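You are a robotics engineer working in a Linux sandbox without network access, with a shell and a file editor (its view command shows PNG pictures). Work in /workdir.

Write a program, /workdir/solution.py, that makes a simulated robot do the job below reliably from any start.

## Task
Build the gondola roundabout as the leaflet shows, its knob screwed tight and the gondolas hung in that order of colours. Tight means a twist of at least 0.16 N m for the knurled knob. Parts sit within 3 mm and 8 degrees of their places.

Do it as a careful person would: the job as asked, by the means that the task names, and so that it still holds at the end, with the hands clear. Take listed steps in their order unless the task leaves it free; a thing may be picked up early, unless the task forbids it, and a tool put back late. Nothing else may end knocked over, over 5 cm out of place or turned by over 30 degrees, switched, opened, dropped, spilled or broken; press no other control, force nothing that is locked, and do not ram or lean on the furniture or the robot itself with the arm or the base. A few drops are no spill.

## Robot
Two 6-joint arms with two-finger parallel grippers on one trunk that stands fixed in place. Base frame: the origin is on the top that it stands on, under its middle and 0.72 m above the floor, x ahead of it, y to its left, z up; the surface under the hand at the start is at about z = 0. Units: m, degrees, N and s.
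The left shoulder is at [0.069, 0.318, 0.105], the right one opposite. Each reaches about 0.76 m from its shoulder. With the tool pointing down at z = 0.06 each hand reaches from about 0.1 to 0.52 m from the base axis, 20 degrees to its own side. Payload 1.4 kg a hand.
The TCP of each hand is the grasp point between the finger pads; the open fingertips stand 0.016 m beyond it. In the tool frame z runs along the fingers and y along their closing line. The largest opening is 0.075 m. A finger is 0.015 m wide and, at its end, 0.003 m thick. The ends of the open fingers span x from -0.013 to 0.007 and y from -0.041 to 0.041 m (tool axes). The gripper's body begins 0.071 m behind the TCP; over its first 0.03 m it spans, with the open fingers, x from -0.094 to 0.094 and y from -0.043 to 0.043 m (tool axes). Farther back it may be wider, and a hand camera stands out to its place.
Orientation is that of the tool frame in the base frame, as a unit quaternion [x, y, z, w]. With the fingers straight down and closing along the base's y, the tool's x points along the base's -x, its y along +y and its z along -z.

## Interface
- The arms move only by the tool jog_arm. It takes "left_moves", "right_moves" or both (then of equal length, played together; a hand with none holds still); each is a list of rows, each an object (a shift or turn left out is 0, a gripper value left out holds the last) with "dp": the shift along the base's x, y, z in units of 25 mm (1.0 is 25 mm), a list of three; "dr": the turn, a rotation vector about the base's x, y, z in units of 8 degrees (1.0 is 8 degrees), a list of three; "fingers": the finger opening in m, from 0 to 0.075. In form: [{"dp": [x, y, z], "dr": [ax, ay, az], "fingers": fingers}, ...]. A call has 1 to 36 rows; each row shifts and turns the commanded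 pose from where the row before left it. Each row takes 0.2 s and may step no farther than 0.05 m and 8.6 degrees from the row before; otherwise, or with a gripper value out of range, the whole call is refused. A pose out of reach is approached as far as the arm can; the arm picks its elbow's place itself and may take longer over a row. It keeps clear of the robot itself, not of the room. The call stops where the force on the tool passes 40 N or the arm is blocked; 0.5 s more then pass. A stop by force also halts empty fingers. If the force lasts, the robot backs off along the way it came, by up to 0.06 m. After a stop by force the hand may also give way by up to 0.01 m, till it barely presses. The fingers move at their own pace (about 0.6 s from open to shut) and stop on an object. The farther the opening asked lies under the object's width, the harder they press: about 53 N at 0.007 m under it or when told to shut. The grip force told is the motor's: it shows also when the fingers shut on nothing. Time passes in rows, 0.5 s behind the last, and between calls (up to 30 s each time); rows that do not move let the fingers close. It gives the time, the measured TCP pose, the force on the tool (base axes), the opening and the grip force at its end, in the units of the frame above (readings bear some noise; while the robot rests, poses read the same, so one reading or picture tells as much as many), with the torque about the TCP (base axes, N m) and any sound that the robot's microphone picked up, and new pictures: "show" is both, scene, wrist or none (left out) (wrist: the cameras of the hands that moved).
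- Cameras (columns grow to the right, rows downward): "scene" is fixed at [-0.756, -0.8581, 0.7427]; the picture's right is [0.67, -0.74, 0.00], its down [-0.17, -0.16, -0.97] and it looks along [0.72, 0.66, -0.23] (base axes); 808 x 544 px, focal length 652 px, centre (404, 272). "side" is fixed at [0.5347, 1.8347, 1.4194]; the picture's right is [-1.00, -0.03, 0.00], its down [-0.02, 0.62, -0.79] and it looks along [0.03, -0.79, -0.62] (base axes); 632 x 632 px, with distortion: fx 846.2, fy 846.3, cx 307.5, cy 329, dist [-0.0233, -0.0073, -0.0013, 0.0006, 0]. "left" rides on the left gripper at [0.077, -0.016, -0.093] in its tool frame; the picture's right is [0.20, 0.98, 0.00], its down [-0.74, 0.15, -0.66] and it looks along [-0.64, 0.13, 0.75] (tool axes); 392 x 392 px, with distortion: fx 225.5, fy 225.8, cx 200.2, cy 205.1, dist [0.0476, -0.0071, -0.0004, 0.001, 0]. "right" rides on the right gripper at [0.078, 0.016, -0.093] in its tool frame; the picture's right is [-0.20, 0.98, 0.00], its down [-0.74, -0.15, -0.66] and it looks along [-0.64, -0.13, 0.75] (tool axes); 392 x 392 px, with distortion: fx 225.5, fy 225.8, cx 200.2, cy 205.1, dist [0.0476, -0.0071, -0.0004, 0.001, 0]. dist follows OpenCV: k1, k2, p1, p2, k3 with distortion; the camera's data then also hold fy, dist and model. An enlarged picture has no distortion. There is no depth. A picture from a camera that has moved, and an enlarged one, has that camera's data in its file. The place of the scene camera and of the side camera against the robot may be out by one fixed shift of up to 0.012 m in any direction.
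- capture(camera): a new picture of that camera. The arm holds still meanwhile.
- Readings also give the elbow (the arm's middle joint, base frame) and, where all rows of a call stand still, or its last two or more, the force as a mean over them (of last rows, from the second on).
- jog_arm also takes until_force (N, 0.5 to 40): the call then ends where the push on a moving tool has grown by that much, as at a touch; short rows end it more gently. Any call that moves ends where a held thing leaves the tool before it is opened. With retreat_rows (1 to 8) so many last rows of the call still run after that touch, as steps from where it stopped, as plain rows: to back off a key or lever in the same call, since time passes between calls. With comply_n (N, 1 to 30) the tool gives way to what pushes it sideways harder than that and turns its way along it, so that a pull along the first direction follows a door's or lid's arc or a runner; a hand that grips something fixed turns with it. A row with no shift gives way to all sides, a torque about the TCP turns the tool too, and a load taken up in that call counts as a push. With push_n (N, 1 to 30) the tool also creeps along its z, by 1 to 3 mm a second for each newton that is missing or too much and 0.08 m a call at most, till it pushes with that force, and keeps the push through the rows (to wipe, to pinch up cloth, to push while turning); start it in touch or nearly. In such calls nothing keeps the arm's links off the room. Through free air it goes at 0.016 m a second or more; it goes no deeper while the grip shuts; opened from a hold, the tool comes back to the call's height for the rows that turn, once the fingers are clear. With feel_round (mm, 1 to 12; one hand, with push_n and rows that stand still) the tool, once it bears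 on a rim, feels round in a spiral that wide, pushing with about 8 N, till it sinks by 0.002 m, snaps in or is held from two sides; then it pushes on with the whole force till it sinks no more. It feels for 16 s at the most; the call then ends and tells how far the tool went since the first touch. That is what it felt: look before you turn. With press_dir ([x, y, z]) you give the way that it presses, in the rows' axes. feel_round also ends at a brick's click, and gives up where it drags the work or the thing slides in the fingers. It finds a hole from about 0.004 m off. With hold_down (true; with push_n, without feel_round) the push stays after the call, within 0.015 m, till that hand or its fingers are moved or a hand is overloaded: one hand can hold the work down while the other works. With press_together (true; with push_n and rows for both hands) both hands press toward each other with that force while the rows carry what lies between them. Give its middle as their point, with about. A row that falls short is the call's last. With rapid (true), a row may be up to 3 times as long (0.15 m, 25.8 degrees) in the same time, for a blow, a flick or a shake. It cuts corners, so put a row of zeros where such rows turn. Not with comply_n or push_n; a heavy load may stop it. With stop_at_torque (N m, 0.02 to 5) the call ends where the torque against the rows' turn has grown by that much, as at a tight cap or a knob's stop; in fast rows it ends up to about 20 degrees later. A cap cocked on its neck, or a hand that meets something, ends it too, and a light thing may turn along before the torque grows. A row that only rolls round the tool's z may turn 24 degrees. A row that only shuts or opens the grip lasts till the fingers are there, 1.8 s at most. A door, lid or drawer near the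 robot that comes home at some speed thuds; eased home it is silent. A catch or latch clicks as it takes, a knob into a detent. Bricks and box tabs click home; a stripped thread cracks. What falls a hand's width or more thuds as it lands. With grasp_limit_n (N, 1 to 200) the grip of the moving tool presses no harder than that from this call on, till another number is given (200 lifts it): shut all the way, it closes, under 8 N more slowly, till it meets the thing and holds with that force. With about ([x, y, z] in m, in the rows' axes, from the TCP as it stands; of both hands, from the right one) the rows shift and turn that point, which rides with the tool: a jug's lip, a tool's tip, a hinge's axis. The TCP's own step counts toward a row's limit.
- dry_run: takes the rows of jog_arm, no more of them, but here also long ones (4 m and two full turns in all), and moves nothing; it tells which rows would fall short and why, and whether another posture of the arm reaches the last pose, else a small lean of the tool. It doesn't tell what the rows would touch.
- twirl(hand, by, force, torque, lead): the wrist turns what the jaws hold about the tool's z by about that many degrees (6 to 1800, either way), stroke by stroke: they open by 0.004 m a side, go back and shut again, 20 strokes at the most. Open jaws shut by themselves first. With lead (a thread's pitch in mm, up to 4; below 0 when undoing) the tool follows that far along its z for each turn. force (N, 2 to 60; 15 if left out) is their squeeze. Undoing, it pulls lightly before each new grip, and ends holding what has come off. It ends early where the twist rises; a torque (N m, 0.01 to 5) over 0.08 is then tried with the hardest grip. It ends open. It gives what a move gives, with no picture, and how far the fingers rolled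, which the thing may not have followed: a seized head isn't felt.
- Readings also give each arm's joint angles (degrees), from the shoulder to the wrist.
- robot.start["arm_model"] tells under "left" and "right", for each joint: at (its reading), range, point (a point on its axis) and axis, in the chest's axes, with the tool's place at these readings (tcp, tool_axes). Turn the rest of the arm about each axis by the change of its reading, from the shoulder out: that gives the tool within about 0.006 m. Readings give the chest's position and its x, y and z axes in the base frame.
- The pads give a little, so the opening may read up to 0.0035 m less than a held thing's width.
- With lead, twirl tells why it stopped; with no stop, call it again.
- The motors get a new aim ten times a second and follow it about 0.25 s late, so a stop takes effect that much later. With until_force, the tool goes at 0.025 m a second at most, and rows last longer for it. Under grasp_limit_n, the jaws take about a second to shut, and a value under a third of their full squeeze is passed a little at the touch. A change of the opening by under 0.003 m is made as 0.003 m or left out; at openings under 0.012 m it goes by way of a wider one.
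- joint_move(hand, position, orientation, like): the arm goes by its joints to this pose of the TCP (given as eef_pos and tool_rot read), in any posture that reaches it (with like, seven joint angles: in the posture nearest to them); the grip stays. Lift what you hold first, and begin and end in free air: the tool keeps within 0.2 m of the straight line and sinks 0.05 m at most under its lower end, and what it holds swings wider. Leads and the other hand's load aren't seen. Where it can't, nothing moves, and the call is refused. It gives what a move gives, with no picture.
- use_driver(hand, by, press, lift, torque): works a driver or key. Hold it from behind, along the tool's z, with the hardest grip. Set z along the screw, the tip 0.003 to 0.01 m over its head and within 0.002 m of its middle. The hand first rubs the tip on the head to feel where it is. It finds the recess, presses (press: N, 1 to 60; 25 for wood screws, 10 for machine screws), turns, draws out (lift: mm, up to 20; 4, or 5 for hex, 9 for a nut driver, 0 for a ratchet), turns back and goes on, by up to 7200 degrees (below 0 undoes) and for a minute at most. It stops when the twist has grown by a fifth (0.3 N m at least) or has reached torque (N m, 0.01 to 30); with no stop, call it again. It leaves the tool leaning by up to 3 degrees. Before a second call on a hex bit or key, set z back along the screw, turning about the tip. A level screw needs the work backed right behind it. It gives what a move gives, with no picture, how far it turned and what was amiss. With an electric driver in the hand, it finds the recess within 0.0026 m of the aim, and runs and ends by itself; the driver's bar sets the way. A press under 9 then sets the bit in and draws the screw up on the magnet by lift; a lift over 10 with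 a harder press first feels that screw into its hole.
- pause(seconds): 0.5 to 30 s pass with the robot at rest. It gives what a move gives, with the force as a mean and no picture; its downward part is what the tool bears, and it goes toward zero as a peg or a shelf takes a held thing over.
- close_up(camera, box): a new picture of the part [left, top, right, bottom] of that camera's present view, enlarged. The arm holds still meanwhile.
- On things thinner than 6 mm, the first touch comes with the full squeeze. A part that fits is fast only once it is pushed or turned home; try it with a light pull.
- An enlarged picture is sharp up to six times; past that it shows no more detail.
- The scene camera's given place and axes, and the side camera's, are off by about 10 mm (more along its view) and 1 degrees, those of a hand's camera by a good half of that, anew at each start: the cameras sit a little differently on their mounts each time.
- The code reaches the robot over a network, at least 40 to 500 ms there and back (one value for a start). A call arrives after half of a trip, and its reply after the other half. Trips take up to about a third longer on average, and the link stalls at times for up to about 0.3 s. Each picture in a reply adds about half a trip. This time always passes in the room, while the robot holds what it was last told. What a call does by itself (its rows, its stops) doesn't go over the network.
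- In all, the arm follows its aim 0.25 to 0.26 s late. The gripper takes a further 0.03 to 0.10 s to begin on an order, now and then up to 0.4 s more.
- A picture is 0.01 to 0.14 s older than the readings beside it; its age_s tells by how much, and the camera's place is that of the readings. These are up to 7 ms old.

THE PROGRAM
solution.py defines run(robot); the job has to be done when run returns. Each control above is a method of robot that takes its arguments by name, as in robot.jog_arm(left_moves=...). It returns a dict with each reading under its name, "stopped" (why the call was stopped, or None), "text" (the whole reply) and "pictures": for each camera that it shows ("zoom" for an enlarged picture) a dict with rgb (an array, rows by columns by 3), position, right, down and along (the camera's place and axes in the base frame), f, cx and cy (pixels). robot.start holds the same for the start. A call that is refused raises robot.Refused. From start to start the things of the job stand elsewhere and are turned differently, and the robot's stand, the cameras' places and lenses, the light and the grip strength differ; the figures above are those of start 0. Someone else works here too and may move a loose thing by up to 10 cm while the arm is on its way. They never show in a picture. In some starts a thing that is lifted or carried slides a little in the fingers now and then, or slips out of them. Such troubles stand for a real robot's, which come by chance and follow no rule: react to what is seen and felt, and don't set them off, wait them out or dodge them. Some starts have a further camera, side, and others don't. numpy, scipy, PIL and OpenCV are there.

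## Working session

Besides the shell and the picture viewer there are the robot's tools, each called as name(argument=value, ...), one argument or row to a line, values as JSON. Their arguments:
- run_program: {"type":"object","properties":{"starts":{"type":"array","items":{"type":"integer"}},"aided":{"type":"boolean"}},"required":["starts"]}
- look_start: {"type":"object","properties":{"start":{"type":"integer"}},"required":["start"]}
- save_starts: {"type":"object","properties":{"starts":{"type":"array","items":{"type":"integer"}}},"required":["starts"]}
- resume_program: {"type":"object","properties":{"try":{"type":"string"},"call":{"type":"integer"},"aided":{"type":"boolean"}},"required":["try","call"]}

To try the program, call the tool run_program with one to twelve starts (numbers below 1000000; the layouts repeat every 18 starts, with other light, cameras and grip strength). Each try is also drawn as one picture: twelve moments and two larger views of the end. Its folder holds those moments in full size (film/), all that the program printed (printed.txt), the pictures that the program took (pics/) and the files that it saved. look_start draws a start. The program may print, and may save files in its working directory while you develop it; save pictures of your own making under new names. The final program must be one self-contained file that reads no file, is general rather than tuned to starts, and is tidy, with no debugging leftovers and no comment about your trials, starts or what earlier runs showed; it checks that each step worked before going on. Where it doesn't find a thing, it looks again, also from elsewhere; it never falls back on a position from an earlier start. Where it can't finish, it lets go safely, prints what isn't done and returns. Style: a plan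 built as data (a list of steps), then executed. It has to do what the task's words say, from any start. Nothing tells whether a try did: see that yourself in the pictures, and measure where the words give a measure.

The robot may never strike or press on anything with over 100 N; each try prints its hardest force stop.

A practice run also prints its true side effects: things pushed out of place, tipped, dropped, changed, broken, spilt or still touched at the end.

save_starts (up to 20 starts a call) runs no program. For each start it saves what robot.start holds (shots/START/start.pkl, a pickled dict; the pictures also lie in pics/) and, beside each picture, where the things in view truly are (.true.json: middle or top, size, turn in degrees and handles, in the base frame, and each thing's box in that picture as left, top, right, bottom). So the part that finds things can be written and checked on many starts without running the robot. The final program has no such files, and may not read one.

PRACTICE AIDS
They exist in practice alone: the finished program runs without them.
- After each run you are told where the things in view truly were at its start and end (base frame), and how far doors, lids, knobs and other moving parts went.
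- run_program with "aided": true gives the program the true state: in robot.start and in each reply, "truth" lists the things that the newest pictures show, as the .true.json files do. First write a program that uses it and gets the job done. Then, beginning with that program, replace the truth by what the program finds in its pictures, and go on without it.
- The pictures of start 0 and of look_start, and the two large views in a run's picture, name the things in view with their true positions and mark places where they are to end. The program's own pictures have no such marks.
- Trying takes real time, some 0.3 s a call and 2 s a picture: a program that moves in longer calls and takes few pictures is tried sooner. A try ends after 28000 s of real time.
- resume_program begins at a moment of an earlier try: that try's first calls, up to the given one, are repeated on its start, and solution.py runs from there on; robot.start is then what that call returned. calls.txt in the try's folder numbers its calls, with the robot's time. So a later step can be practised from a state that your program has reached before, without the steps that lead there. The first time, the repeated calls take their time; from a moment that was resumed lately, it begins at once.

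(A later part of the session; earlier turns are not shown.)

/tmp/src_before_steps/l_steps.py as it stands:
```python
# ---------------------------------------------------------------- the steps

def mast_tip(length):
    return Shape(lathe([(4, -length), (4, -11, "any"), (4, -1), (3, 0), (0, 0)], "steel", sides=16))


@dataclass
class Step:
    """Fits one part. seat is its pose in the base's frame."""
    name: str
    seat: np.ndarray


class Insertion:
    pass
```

```bash
cd /workdir && cat src/l_steps.py
```

```text
# ---------------------------------------------------------------- the kinds of step (their lengths in mm)

def free_stretch(arm, tools, part):
    """The postures for these tool poses, as far as the arm can follow them and still open its fingers."""
    q = arm.kin.joints(tools)
    able = (arm.kin.slack(q) > 1.5) & (np.abs(q[:, 4]) < 78)
    free = arm.clearance(np.nan_to_num(q), hand_balls(arm.kin, arm.opening + 2 * GAPES[-1]), [part]) > MM
    return q[np.cumprod(able & free, dtype=bool)]


@dataclass
class Step:
    """Fits a part, unless it is fitted already, and makes sure that it sits well."""
    name: str

    attempts, essential = 7, True
    leeway = (5, 5, 3), 6.5    # how far from its seat a part that sits well may seem: along the seat's axes, and in degrees

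    def do(self, room, arms):
        part, (carrier, seat) = room.things[self.name], self.place(room)
        lost = part.pose is None    # it may have slipped into its place
        loose = not (lost or part.on) and norm(difference(carrier.pose @ seat, part.pose)[0]) > 6 * MM
        for _ in range(3):
            last = self.fit(room, arms, part) if loose else arms[0]
            if self.sits_well(room, [last.other, last], part):
                return
            loose = part.kind.play > 0
        raise Trouble(f"the {part.name} does not sit well")

    def gauge(self, room):
        """What the fitted part is measured against."""
        carrier = self.place(room)[0]
        return Landmark(carrier.kind.shape, carrier.pose, carrier)

    def sits_well(self, room, arms, part):
        """Before it says no, it looks twice more from elsewhere."""
        (carrier, seat), middle, (lengths, degrees) = self.place(room), shift(part.kind.shape.middle), self.leeway
        seen = False
        for _ in range(3):
            believed, part.on, part.pose = part.pose, carrier, carrier.pose @ seat
            if inspect(arms, part, self.gauge(room)):
                seen, (by, rotvec) = True, difference(middle, inverse(carrier.pose @ seat) @ part.pose @ middle)
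                debug("  off", by / MM, rotvec)  # dev
                if norm(by / lengths) < MM and norm(rotvec[:2 if part.kind.wobbles else 3]) < degrees:
                    return True
            else:
                part.pose = believed
            for arm in arms:
                arm.shunned.append(arm.q)
        if not seen:
            part.pose = part.on = None
            raise Trouble(f"the {part.name} is not in its place")
        return False

    def fit(self, room, arms, part):
        """Returns the arm that did it."""
        mark, goal = self.target(room)
        arm, goal = fetch(arms, part, goal)
        for tries_left in (3, 2, 1, 0):
            try:
                arm.way_in = [arm.tool]
                self.put_in(arm, Watch(arm, goal, mark))
                return arm
            except Trouble as trouble:
                debug("RETRY", trouble)  # dev
                if not (arm.load and tries_left):
                    raise
                print(f"{self}: {trouble}")
                arm.back_out()
                arm.other.shunned.append(arm.other.q)
                for kin in room.kins:
                    kin.unshift()


@dataclass
class Recheck:
    """Makes sure that a part which later steps may have shaken still sits well, and fits it anew if not."""
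    step: Step

    attempts, essential = 3, False

    def do(self, room, arms):
        self.step.do(room, arms)


class Insertion(Step):
    """A part that goes straight down into its place."""

    def target(self, room):
        mark, seat = self.landmark(room), room.base.pose @ self.place(room)[1]
        depth = mark.pose[2, 3] - seat[2, 3]
        above = UP * (min(depth, 36 * MM) + 18 * MM)
        return mark, Station(raised(seat, max(depth - 36 * MM, 0)), above, above)

    def put_in(self, arm, watch):
        seat = arm.room.base.pose @ self.place(arm.room)[1]
        watch.line_up(UP * 4.5 * MM, np.array([0.8, 0.8, 3.5]) * MM)
        heights = np.linspace(self.enter(arm, watch), seat[2, 3] - watch.mark.pose[2, 3] - MM, 60)
        way = free_stretch(arm, watch.tool_for(np.outer(heights, UP)), arm.load)
        if len(way):
            arm.line(arm.kin.tool(way[-1]), 0.03, partly=True)
        debug("low", dmm(seat, arm.tool @ arm.load_in_tool), *F(arm))  # dev
        self.secure(arm, seat)
        let_go(arm, seat, watch.tool_for(UP * 18 * MM), arm.room.base)

    def enter(self, arm, watch):
        """Lowers the part a little, and makes sure that it has gone in. Returns the height of its foot."""
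        foot = apply(inverse(watch.mark.pose) @ arm.tool, arm.load_in_tool[:3, 3])
        for beyond in (6 * MM, 9 * MM):
            arm.line(raised(arm.tool, -foot[2] - beyond), 0.015)
            foot = watch.measure()
            debug("entered", foot / MM, *F(arm))  # dev
            if foot[2] < -2.2 * MM and norm(foot[:2]) < 4 * MM:
                return foot[2]
        raise Trouble(f"the {self.name} does not go in")

    def secure(self, arm, seat):
        """What is left to do before the part is let go."""


@dataclass
class Plug(Insertion):
    socket: str

    leeway = (1.9, 1.9, 3.5), 6.5

    def place(self, room):
        x, y, _ = SOCKETS[self.socket]
        return room.base, shift(np.array([x * SOCKET_OFFSET, y * SOCKET_OFFSET, PLATE_TOP - SOCKET_DEPTH]) * MM)

    def landmark(self, room):
        shape = Shape(lathe([(12.95, 0.2), (5.3, 0.2, "white"), (4.35, -0.8)], SOCKETS[self.socket][2]))
        return Landmark(shape, raised(room.base.pose @ self.place(room)[1], SOCKET_DEPTH * MM), room.base)

    gauge = landmark


@dataclass
class SlideOnMast(Insertion):
    height: float
    yaw: float = 0

    def place(self, room):
        return room.base, upright(UP * self.height * MM, self.yaw)

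    def landmark(self, room):
        bare = np.clip(MAST_TOP - self.height, 12, 30)
        shape = Shape(lathe([(4, -bare), (4, -11, "any"), (4, -1), (3, 0), (0, 0)], "steel", sides=16))
        return Landmark(shape, raised(room.base.pose, MAST_TOP * MM), room.base)


def spin_of(arm, tool_in_part):
    return bearing((arm.tool @ inverse(tool_in_part))[:3, 0])


def screw(arm, knob, centre, tool_in_knob, degrees, **options):
    """Turns the tool clockwise round the knob, by as many of these degrees as it can. Tells whether nothing stopped it."""
    spins = spin_of(arm, tool_in_knob) - degrees * eased(int(abs(degrees) / 6) + 2)
    way = free_stretch(arm, upright(centre, spins) @ tool_in_knob, knob)
    return len(way) == 0 or arm.glide(way, **options)


@dataclass
class StartOnThread(SlideOnMast):

    def enter(self, arm, watch):
        """In a light grip the thread can draw the knob straight without shaking the base."""
        arm.set_fingers(0.0, grasp_limit_n=LIGHT_GRIP)
        return super().enter(arm, watch)

    def secure(self, arm, seat):
        screw(arm, arm.load, seat[:3, 3] - UP * 3 * MM, inverse(arm.load_in_tool), 50, stop_at_torque=0.25)


@dataclass
class Tighten(Step):
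    height: float
    twist: float

    def place(self, room):
        return room.base, shift(UP * self.height * MM)

    def do(self, room, arms):
        knob = room.things[self.name]
        height = self.height * MM if knob.pose is None else knob.pose[2, 3] - room.base.pose[2, 3]
        knob.on, knob.pose = room.base, raised(room.base.pose, height)
        chooser = Chooser(room, arms, knob)
        costs = chooser.final_costs(Station(knob.pose, UP * 0.025, UP * 0.025)) + 0.3 * np.abs(TILTS - 42)[:, None]
        number, *grasp = np.unravel_index(costs.argmin(), costs.shape)
        arm, tool_in_knob = arms[number], raised(chooser.tools[tuple(grasp)], 1.5 * MM)
        arm.set_fingers(2 * (knob.kind.radius * MM + GAPES[0]))
        arm.go(arm.kin.joints(raised(knob.pose @ tool_in_knob, 0.025)))
        arm.way_in = [arm.tool]
        self.wind(arm, knob, tool_in_knob)
        arm.back_out()
        if not self.sits_well(room, [arm.other, arm], knob):
            raise Trouble(f"the {knob.name} is not down on the wheel")

    def wind(self, arm, knob, tool_in_knob):
        """Screws the knob down stroke by stroke. The grip is such that the pads slip before the thread suffers."""
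        gape, grip, idle = arm.opening, 32, [0.06]
        middle, centre = spin_of(arm, tool_in_knob), sight(arm, knob)[:3, 3]
        arm.line(upright(centre, middle) @ tool_in_knob, 0.04)
        for _ in range(45):
            screw(arm, knob, centre, tool_in_knob, wrap(spin_of(arm, tool_in_knob) - middle) - 52)
            arm.regain_aim()
            centre = sight(arm, knob)[:3, 3]
            knob.pose = raised(knob.pose, centre[2] - knob.pose[2, 3])
            arm.settle(upright(centre, spin_of(arm, tool_in_knob)) @ tool_in_knob, gauge=np.eye(3) / (2 * MM))
            arm.set_fingers(0.0, grasp_limit_n=grip)
            try:
                turn_by = partial(screw, arm, knob, centre, tool_in_knob)
                if not self.runs_freely(arm, turn_by, idle):
                    if self.holds(arm, turn_by, idle):
                        return
                    grip = min(grip + 4, 44)
            finally:
                arm.set_fingers(gape)
        raise Trouble(f"the {knob.name} does not get tight")

    @staticmethod
    def runs_freely(arm, turn_by, idle):
        """One stroke, in pieces so that the pads never slip far. idle gathers the torques read while nothing resists."""
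        turn_by(5)    # takes up the joints' friction, which would read as twist
        for degrees in (20, 25, 25, 25):
            free = turn_by(degrees, stop_at_torque=0.22)
            debug("stroke", free, (arm.room.things["knob"].pose[2, 3] - arm.room.base.pose[2, 3]) / MM, *F(arm))  # dev
            if not free or arm.torque[2] > np.median(idle) + 0.12:
                return False
            idle.append(arm.torque[2])
        return True

    def holds(self, arm, turn_by, idle):
        """Tells whether the knob stands well over the twist that is asked."""
        for _ in range(5):
            turn_by(3.5, rest=3)
            debug("wring", *F(arm), np.median(idle), arm.reply[arm.side + "_gripper_force"])  # dev
            if arm.torque[2] - np.median(idle) > 1.6 * self.twist:
                return True
        return False


@dataclass
class Hang(Step):
    fork: int   # counted clockwise

    leeway = (4.5, 6, 3), 5
    SEAT = np.array([76.3, 0, -52]) * MM
    ROD, HEAD, LIFT, OUT = UP * 49 * MM, UP * 60 * MM, UP * 8 * MM, np.array([MM, 0, 0])

    def place(self, room):
        return room.things["wheel"], turn(2, -60 * self.fork) @ shift(self.SEAT)

    def target(self, room):
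        wheel = room.things["wheel"]
        fork = wheel.pose @ turn(2, -60 * self.fork)
        return (Landmark(wheel.kind.shape, fork, wheel, (0.075, 0, -0.005), 0.068),
                Station(fork @ shift(self.SEAT), fork[:3, :3] @ (36 * self.OUT + self.LIFT), UP * 0.025, give=6 * MM))

    def put_in(self, arm, watch):
        over_seat = self.SEAT + self.LIFT + 0.4 * self.OUT
        watch.line_up(over_seat + 22 * self.OUT, np.array([2.2, 0.8, 2]) * MM, self.ROD)
        arm.way_in.append(arm.tool)
        miss = self.enter(arm, watch, over_seat)
        arm.line(moved(arm.tool, watch.mark.pose[:3, :3] @ (miss * (-1, -0.5, -1))), 0.015)
        watch.line_up(over_seat - UP * MM, np.array([1.1, 1.5, 2.5]) * MM, self.HEAD, guided=True)
        arm.way_in.append(arm.tool)
        arm.line(moved(arm.tool, UP * MM - self.LIFT), 0.015)
        watch.line_up(self.SEAT, np.array([2.4, 1.5, 2.4]) * MM, self.HEAD, guided=True)
        let_go(arm, watch.mark.pose @ shift(self.SEAT), raised(arm.tool, 0.025), watch.mark.owner)

    def enter(self, arm, watch, over_seat):
        """Moves the rod in between the prongs, and makes sure of it. Returns how far it still is from over its seat."""
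        miss = 22 * self.OUT
        for _ in range(2):
            arm.line(moved(arm.tool, watch.mark.pose[:3, 0] * (11 * MM - miss[0])), 0.015)
            miss = watch.measure(self.ROD) - self.ROD - over_seat
            debug("entered", miss / MM, *F(arm))  # dev
            if miss[0] < 15 * MM and abs(miss[1]) < 3 * MM:
                return miss
        raise Trouble(f"the {self.name} does not go into its fork")


# ---------------------------------------------------------------- the job

PEGS = [
    Plug("blue flag", socket="near right"),
    Plug("red flag", socket="near left"),
    Plug("fir 1", socket="far right"),
    Plug("fir 2", socket="far left"),
]
STACK = [
    SlideOnMast("house", height=21),
    SlideOnMast("roof", height=51),
    SlideOnMast("long sleeve", height=73),
    SlideOnMast("short sleeve", height=109),
    SlideOnMast("ring", height=133),
    SlideOnMast("wheel", height=142, yaw=-90),
    StartOnThread("knob", height=174.5),
    Tighten("knob", height=167.5, twist=0.16),
]
GONDOLAS = [
    Hang("blue gondola", fork=0),
    Hang("yellow gondola", fork=1),
    Hang("red gondola", fork=2),
    Hang("purple gondola", fork=3),
    Hang("orange gondola", fork=4),
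    Hang("green gondola", fork=5),
]
PLAN = [*PEGS, *STACK, *map(Recheck, PEGS), *GONDOLAS, *map(Recheck, PEGS + GONDOLAS[:-1])]


class Builder:

    def __init__(self, robot):
        self.room = Room(dict.fromkeys(step.name for step in PLAN if step.essential))
        self.arms = [Arm(robot, self.room, side) for side in ("left", "right")]
        self.arms[0].other, self.arms[1].other = self.arms[::-1]
        self.surveyor = Surveyor(self.room, self.arms)

    def clear_hands(self):
        """Withdraws both hands, sets down what they hold, and sends them home."""
        for arm in self.arms:
            with suppress(Trouble):
                arm.back_out()
            arm.way_in = []
            arm.kin.unshift()
        for arm in self.arms:
            if arm.load:
                put_away(arm)
        for arm in self.arms:
            arm.go(arm.home)
            arm.set_fingers(0.0)

    def carry_out(self, step):
        """Tells whether the step could be done. After a failure it clears the hands and takes stock."""
        for arm in self.arms:
            arm.shunned = []
            arm.kin.unshift()
        for attempt in range(step.attempts):
            try:
                debug("=====", step, attempt)  # dev
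                keep("step", self)  # dev
                if attempt:
                    self.clear_hands()
                    self.surveyor.take_stock()
                step.do(self.room, self.arms)
                return True
            except Trouble as trouble:
                debug("TROUBLE", trouble)  # dev
                print(f"{step}: {trouble}")
                for arm in self.arms:
                    arm.shunned.append(arm.q)
        return False

    def build(self, plan):
        """Yields the steps of the plan as they are done."""
        self.surveyor.survey()
        for step in plan:
            if self.carry_out(step):
                yield step
            elif step.essential:
                raise Trouble(f"{step} failed {step.attempts} times")


def run(robot):
    robot = _begin(robot)  # dev
    builder, to_do = Builder(robot), list(PLAN)
    try:
        for step in builder.build(PLAN):
            to_do.remove(step)
    except (Trouble, robot.Refused) as trouble:
        print(f"Giving up: {trouble}")
    for _ in range(2):
        with suppress(Trouble, robot.Refused):
            builder.clear_hands()
            break
    left = [step for step in to_do if step.essential] or to_do
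    print("\n".join(f"Not done: {step}" for step in left) or "The roundabout is built.")
    keep("end", builder)  # dev
```

```bash
cd /workdir && cat src/i_survey.py src/b_views.py
```

```text
# ---------------------------------------------------------------- the survey

def grid(xs, ys, z):
    return np.array(list(itertools.product(xs, ys, [z])))


def cells_round(place, radius):
    return norm((TABLE_GRID - place)[..., :2]) < radius


class Surveyor:
    """Looks over the table with both hands' cameras, calibrates the arms and finds the things."""

    def __init__(self, room, arms):
        self.room, self.arms, self.views = room, arms, []
        self.kins = [arm.kin for arm in arms]

    def cover(self, arm, points, need, count, near, variety=0.0):
        """Takes up to count pictures that best show the points that need it, from as near as near (m)."""
        def worth(rays):
            return np.minimum(near / norm(rays), 1) ** 2 * (0.15 - 0.55 * unit(rays)[:, 2])

        promise = np.array([worth(rays) * seen for rays, seen in arm.sights(points, 0.012)], np.float16)
        novelty = np.full(len(arm.lookouts), 90.0)
        for _ in range(count):
            gains = sum(wanted * row.astype(np.float32) for wanted, row in zip(need, promise))
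            if not arm.go_to_lookout(-gains / gains.max() * (novelty > 20) - variety * novelty / 90):
                break
            view = arm.look()
            self.views.append(view)
            eye = view.pose[:3, 3]
            shown = view.shows(view.project(points), 8) & (view.depth(points) > 0.05)
            shown &= gaps_to([self.room.fixtures], sight_lines(eye, points)).min(1) > 0
            need *= 1 - worth(points - eye) * shown
            novelty = np.minimum(novelty, norm(arm.lookouts - arm.q))

    def adjust(self, tolerances):
        """Adjusts the arms' calibration and the things' poses to all the pictures."""
        for tolerance in tolerances:
            sightings = []
            for thing in self.room.standing([self.room.leaflet]):
                shape, others = thing.kind.shape, self.room.shapes([thing])
                views = self.views if shape.reach > 0.1 else best_views(self.views, thing.middle, shape.reach, 6)
                found = [find_edges(view, shape, thing.pose, tolerance, others, 500 if shape.reach > 0.1 else 120) for view in views]
                sightings += [(thing, edges.weigh(thing.pose)) for edges in found if len(edges.points) > 30]
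            calibrate(self.kins, sightings, 2)

    def raise_hands(self):
        for arm in self.arms:
            arm.swing(np.array([arm.q[0], 0, 62, 80, 0, arm.q[5]]))
            arm.regain_aim()
            arm.play([arm.aim] * 3, WIDE, show="wrist")
            arm.kin.take_mount(arm.reply)

    def find_bearings(self):
        """From high up, finds the fingers, the base, the tray and the leaflet, and by that the furniture."""
        room, points = self.room, grid(np.arange(0.15, 0.5, 0.06), np.arange(-0.45, 0.5, 0.06), 0.03)
        for arm in self.arms:
            self.cover(arm, points, np.ones(len(points)), 5, 0.5, variety=0.2)
            locate_fingers(arm.kin, [view for view in self.views if view.kin is arm.kin])
            arm.set_fingers(0.0)
            arm.go(arm.home)
        for view in self.views:
            view.place()
            view.hide([apply(view.tool, block) for block in gripper_blocks(view.opening)], 3)
        room.base.pose = locate_base(self.views)
        calibrate(self.kins, sight_base(self.views, room.base), 4)
        room.tray.pose = locate_tray(self.views, room.base)
        room.leaflet.pose = locate_leaflet(self.views, room.tray, room.shapes())
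        room.unseen = UNSEEN_PARTS

    def calibrate_arms(self):
        """Looks at the base from unlike postures, and adjusts the arms' models to the pictures."""
        base = self.room.base
        points = apply(base.pose, np.r_[grid((-90, 0, 90), (-90, 0, 90), PLATE_TOP), [(0, 0, MAST_TOP)] * 2] * MM)
        for arm in self.arms:
            arm.place_lookouts()
            self.cover(arm, points, np.ones(len(points)), 4, 0.3, variety=0.5)
            arm.go(arm.home)
        calibrate(self.kins, sight_base(self.views, base), 4)
        for view in self.views:
            view.place()
        self.room.tray.pose = locate_tray(self.views, base)
        self.adjust([3 * MM, MM])

    def look_over_table(self):
        """Returns new pictures of the whole table."""
        first = len(self.views)
        points = apply(self.room.tray.pose, grid(np.arange(-0.35, 0.31, 0.05), np.arange(-0.66, 0.5, 0.05), 0.02))
        points = points[(gaps_to([self.room.fixtures], np.insert(points, 3, 0.0, 1)) > 0.01) & (points[:, 0] > -0.1)]
        need = np.where(self.room.level(points) > 0, 1.0, 0.5)
        for arm in self.arms:
            own = norm(points - arm.kin.foot) < norm(points - arm.other.kin.foot) + 0.05
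            arm.place_lookouts()
            self.cover(arm, points[own], need[own] * arm.random.uniform(0.5, 1, own.sum()), 4 + int(8 * own.mean()), 0.25)
            arm.go(arm.home)
        return self.views[first:]

    def look_round(self, place, radius):
        """Returns new pictures of what is round a place."""
        first, arm = len(self.views), min(self.arms, key=lambda a: norm(place - a.kin.foot))
        points = place + level_shifts(radius, radius / 3)
        self.cover(arm, points, np.ones(len(points)), 3, 0.12 + radius, variety=0.3)
        return self.views[first:]

    def examine(self, kind, place, tumbled):
        """The fit of a part in closer pictures of a place, or None. A resting pose is believed sooner than any other."""
        views = self.look_round(place, max(0.04, 0.7 * kind.shape.reach))
        found = locate_part(self.room, kind, views, cells_round(place, 0.06))
        found = found if found and found.score > LIKELY else None
        other = tumbled and fit_tumbled(self.room, kind, views, place)
        debug("examine", place, *[f and (round(float(f.score), 2), lean(f.pose).round(), apply(f.pose, kind.spot)) for f in (found, other)])  # dev
        return other if other and other.score > 1.15 * (found.score if found else LIKELY) else found

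    def find(self, part, views, locate, tumbled):
        """Looks for a part in these pictures. It takes a closer look when in doubt, or if the part may have tumbled."""
        kind, cells = part.kind, cells_round(UP, np.inf)
        for _ in range(2):
            found = locate(self.room, kind, views, cells)
            if found and (tumbled or found.score < min(kind.sure, 1.3 * LIKELY)):
                place = apply(found.pose, kind.spot)
                debug("doubt", part.name, found.score, place)  # dev
                cells, found = cells & ~cells_round(place, 0.03), self.examine(kind, place, tumbled)
                if not found:
                    continue
            part.pose = found and found.pose
            debug("found", part.name, found and (round(float(found.score), 2), found.pose[:3, 3], lean(found.pose).round()))  # dev
            break

    def missing(self):
        """The parts whose place is not known, the most telling ones first."""
        return [part for kind in KINDS.values() for part in self.room.parts if part.kind is kind and part.pose is None]

    def find_parts(self, views, tumbled=False):
        for part in self.missing():
            self.find(part, views, locate_part, tumbled)
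        if self.missing():
            views = self.look_over_table()
        for part in self.missing():
            self.find(part, views, locate_part, tumbled)
        for part in self.missing():
            self.find(part, self.views, locate_tumbled, True)

    def survey(self):
        room = self.room
        self.raise_hands()
        for tries_left in (2, 1, 0):
            try:
                self.find_bearings()
                overviews = list(self.views)
                self.calibrate_arms()
                views = overviews + self.look_over_table()
                self.adjust([3 * MM, MM, 0.3 * MM])
                room.leaflet.pose = locate_leaflet(overviews, room.tray, room.shapes([room.leaflet]))
                self.find_parts(views)
                self.adjust([MM, 0.3 * MM])
                self.views, room.unseen = [], []
                return
            except Trouble as trouble:
                if not tries_left:
                    raise
                print(f"Survey: {trouble}")
                self.start_afresh()

    def start_afresh(self):
        """Forgets what has been found, so that it is looked for from elsewhere."""
        for arm in self.arms:
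            arm.shunned += [arm.q] + [view.q for view in self.views if view.kin is arm.kin]
            arm.go(arm.home)
            arm.set_fingers(WIDE)
        for kin in self.kins:
            kin.set_calibration(np.zeros_like(ARM_SPREAD))
        for thing in self.room.standing():
            thing.pose = None
        self.views, self.room.unseen = [], UNSEEN_FURNITURE

    def take_stock(self):
        """Looks over the table anew, and finds again whatever is no longer where it was."""
        room = self.room
        self.views, room.unseen = [], UNSEEN_PARTS
        views = self.look_over_table()
        for thing in [room.base] + [part for part in room.parts if part.pose is not None and not part.on]:
            shape = thing.kind.shape
            found = fit(best_views(views, thing.middle, 0.5 * shape.reach, 5), shape, thing.pose,
                        RESTING if thing is room.base else STANDING, room.shapes([thing]), tolerance=3 * MM, count=150)
            debug("stock", thing.name, found.score, dmm(thing.pose, found.pose))  # dev
            if thing is room.base:
                room.move(thing, found.pose if found.score > LIKELY else locate_base(views))
            else:
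                thing.pose = found.pose if found.score > thing.kind.sure else None
        self.find_parts(views, tumbled=True)
        self.views, room.unseen = [], []


# ---------------------------------------------------------------- the robot's body (lengths in mm)

WIDE = 75 * MM
PINCH = np.array([0, 0, 10 * MM])    # the point between the pads that goes on a part's axis
# Cross-sections of a finger in the tool frame: z, x of its back edge, x of its front edge, thickness.
FINGER = np.array([(16, -5.5, 6, 2.9), (-12.5, -27.8, 7.7, 6.7), (-32, -43.5, 8.5, 14),
                   (-45, -66, 8.5, 21), (-53, -94, 8.5, 26), (-70, -94, 8.5, 27)])
GRIPPER_PLATE = np.array(list(itertools.product((-94, 8), (-46, 46), (-87, -62))))


def finger_rings(side, opening):
    """The corners of the cross-sections of the finger on one side (1 or -1)."""
    rings = [[(front, 0, z), (front, side * thick, z), (back, side * thick, z), (back, 0, z)][::side]
             for z, back, front, thick in FINGER]
    return np.array(rings) * MM + (0, side * opening / 2, 0)


def gripper_blocks(opening):
    """The corners of convex blocks that make up the fingers and their plate."""
    fingers = [finger_rings(side, opening) for side in (-1, 1)]
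    return [GRIPPER_PLATE * MM] + [np.r_[a, b] for rings in fingers for a, b in zip(rings, rings[1:])]


def balls(start, end, radius, count):
    """A row of balls, each as x, y, z, radius."""
    return np.c_[np.linspace(start, end, count), np.full(count, radius)] * MM


def finger_balls():
    rows = []
    for z in (14.5, 10.5, 6, 1, -5, -12, -20, -30, -42, -58):
        back, front, thick = (np.interp(-z, -FINGER[:, 0], column) for column in FINGER[:, 1:].T)
        r = thick / 2
        rows.append(balls((back + r, r, z), (front - r, r, z), r, 3 if z > 10 else 5))
    return np.concatenate(rows)


FINGER_BALLS = finger_balls()
UPPER_ARM_BALLS = balls((0, 0, 30), (0, 0, 264), 50, 6)
FOREARM_BALLS = balls((50, 0, 60), (245, 0, 60), 42, 6)
HAND_BALLS = np.concatenate([balls((-81, y, -75), (-5, y, -75), 16, 4) for y in (-34, -11, 11, 34)]
                            + [balls((-44, 0, -105), (-44, 0, -135), 34, 2)])
WRIST_BALLS = balls((74, 0, 0), (74, 0, 60), 42, 2)
LEFT_CAMERA_BALLS = np.r_[balls((-10, -4, -122), (65, -15, -114), 11, 6), balls((86, -18, -104), (86, -18, -104), 20, 1)]


def placed(pose, some_balls):
    centres = apply(pose, some_balls[..., :3])
    return np.concatenate([centres, np.broadcast_to(some_balls[..., 3:], centres.shape[:-1] + (1,))], -1)


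def link_balls(kin, q):
    frames = [kin.stand @ frame for frame in kin.frames(q + kin.offsets)]
    return np.concatenate([placed(frames[1], UPPER_ARM_BALLS), placed(frames[2], FOREARM_BALLS),
                           placed(frames[3], WRIST_BALLS)], -2)


def hand_balls(kin, opening):
    """The hand in the tool frame: camera, body and fingers."""
    finger = FINGER_BALLS + (0, opening / 2, 0, 0)
    return np.r_[LEFT_CAMERA_BALLS * (1, kin.sign, 1, 1), HAND_BALLS, finger, finger * (1, -1, 1, 1)]


# ---------------------------------------------------------------- pictures

class View:
    """A picture with its camera. Hand cameras are placed by the calibrated kinematics."""

    def __init__(self, picture, kin=None, opening=0.0):
        self.rgb = np.ascontiguousarray(picture["rgb"], np.uint8)
        self.size = np.array(self.rgb.shape[1::-1])
        self.focal = np.array([picture["f"], picture.get("fy", picture["f"])])
        self.centre = np.array([picture["cx"], picture["cy"]]) - 0.5
        self.dist = np.array(picture["dist"], float) if "dist" in picture else None
        self.kin, self.opening = kin, opening
        self.pose = camera_pose(picture)
        self.clear = np.ones(self.rgb.shape[:2], np.uint8)
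        if kin:
            self.q = kin.flange_joints(self.pose @ inverse(kin.told_mount))
            self.place()

    def place(self):
        self.pose = self.kin.camera(self.q)
        self.tool = self.pose @ inverse(self.kin.camera_in_tool)

    def hide(self, blocks, margin):
        """Marks what these convex blocks cover, and margin pixels round it, as not to be used."""
        covered = np.zeros_like(self.clear)
        for corners in blocks:
            if self.depth(corners).min() > 0.01:
                outline = np.clip(self.project(corners), -20000, 20000).round().astype(np.int32)
                cv2.fillConvexPoly(covered, cv2.convexHull(outline), 1)
        self.clear[cv2.distanceTransform(1 - covered, cv2.DIST_L2, 3) <= margin] = 0

    def hide_balls(self, some_balls):
        for ball in some_balls[self.depth(some_balls[:, :3]) > 0.03]:
            across = np.cross(unit(ball[:3] - self.pose[:3, 3]), heading(np.arange(0, 360, 30)) @ self.pose[:3, :3].T)
            outline = np.clip(self.project(ball[:3] + unit(across) * (ball[3] + 3 * MM)), -20000, 20000)
            cv2.fillConvexPoly(self.clear, cv2.convexHull(outline.round().astype(np.int32)), 0)

    def hide_own_gripper(self, margin):
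        """margin is in metres at the fingertips."""
        self.clear[:] = 1
        self.hide([apply(self.tool, block) for block in gripper_blocks(self.opening)],
                  margin / 0.12 * self.focal[0])

    def depth(self, points):
        return (np.asarray(points, float) - self.pose[:3, 3]) @ self.pose[:3, 2]

    def project(self, points):
        local = (np.asarray(points, float) - self.pose[:3, 3]) @ self.pose[:3, :3]
        flat = local[..., :2] / np.maximum(local[..., 2:], 1e-4)
        if self.dist is not None:
            k1, k2, p1, p2 = self.dist[:4]
            near = np.clip(flat, -1.2, 1.2)
            x, y = near[..., 0], near[..., 1]
            r2 = x * x + y * y
            flat = flat * (1 + k1 * r2 + k2 * r2 * r2)[..., None] + np.stack(
                [2 * p1 * x * y + p2 * (r2 + 2 * x * x), p1 * (r2 + 2 * y * y) + 2 * p2 * x * y], -1)
        return flat * self.focal + self.centre

    def local_rays(self, pixels):
        flat = (np.reshape(pixels, (-1, 2)).astype(float) - self.centre) / self.focal
        if self.dist is not None:
            flat = cv2.undistortPoints(flat[:, None], np.eye(3), self.dist)[:, 0]
        return unit(np.c_[flat, np.ones(len(flat))])

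    def on_level(self, pixels, height):
        """Where the rays of these pixels meet a level plane."""
        rays = self.local_rays(pixels) @ self.pose[:3, :3].T
        return self.pose[:3, 3] + rays * ((height - self.pose[2, 3]) / np.minimum(rays[:, 2:], -1e-3))

    def shows(self, pixels, border=1):
        inside = ((pixels >= border) & (pixels <= self.size - 1 - border)).all(-1)
        index = np.clip(pixels, 0, self.size - 1).round().astype(int)
        return inside & (self.clear[index[..., 1], index[..., 0]] > 0)

    def scale(self, point):
        """Pixels per metre at a point."""
        return self.focal[0] / max(self.depth(point), 0.02)


def sample(image, pixels):
    """Interpolated values of an image at an array of pixel positions."""
    flat = np.reshape(pixels, (-1, 2)).astype(np.float32)
    width = 1024
    grid = np.resize(flat, (-(-len(flat) // width), width, 2))
    values = cv2.remap(image, grid, None, cv2.INTER_LINEAR, borderMode=cv2.BORDER_REPLICATE)
    return values.reshape(grid.shape[0] * width, -1)[:len(flat)].reshape(pixels.shape[:-1] + image.shape[2:])
```

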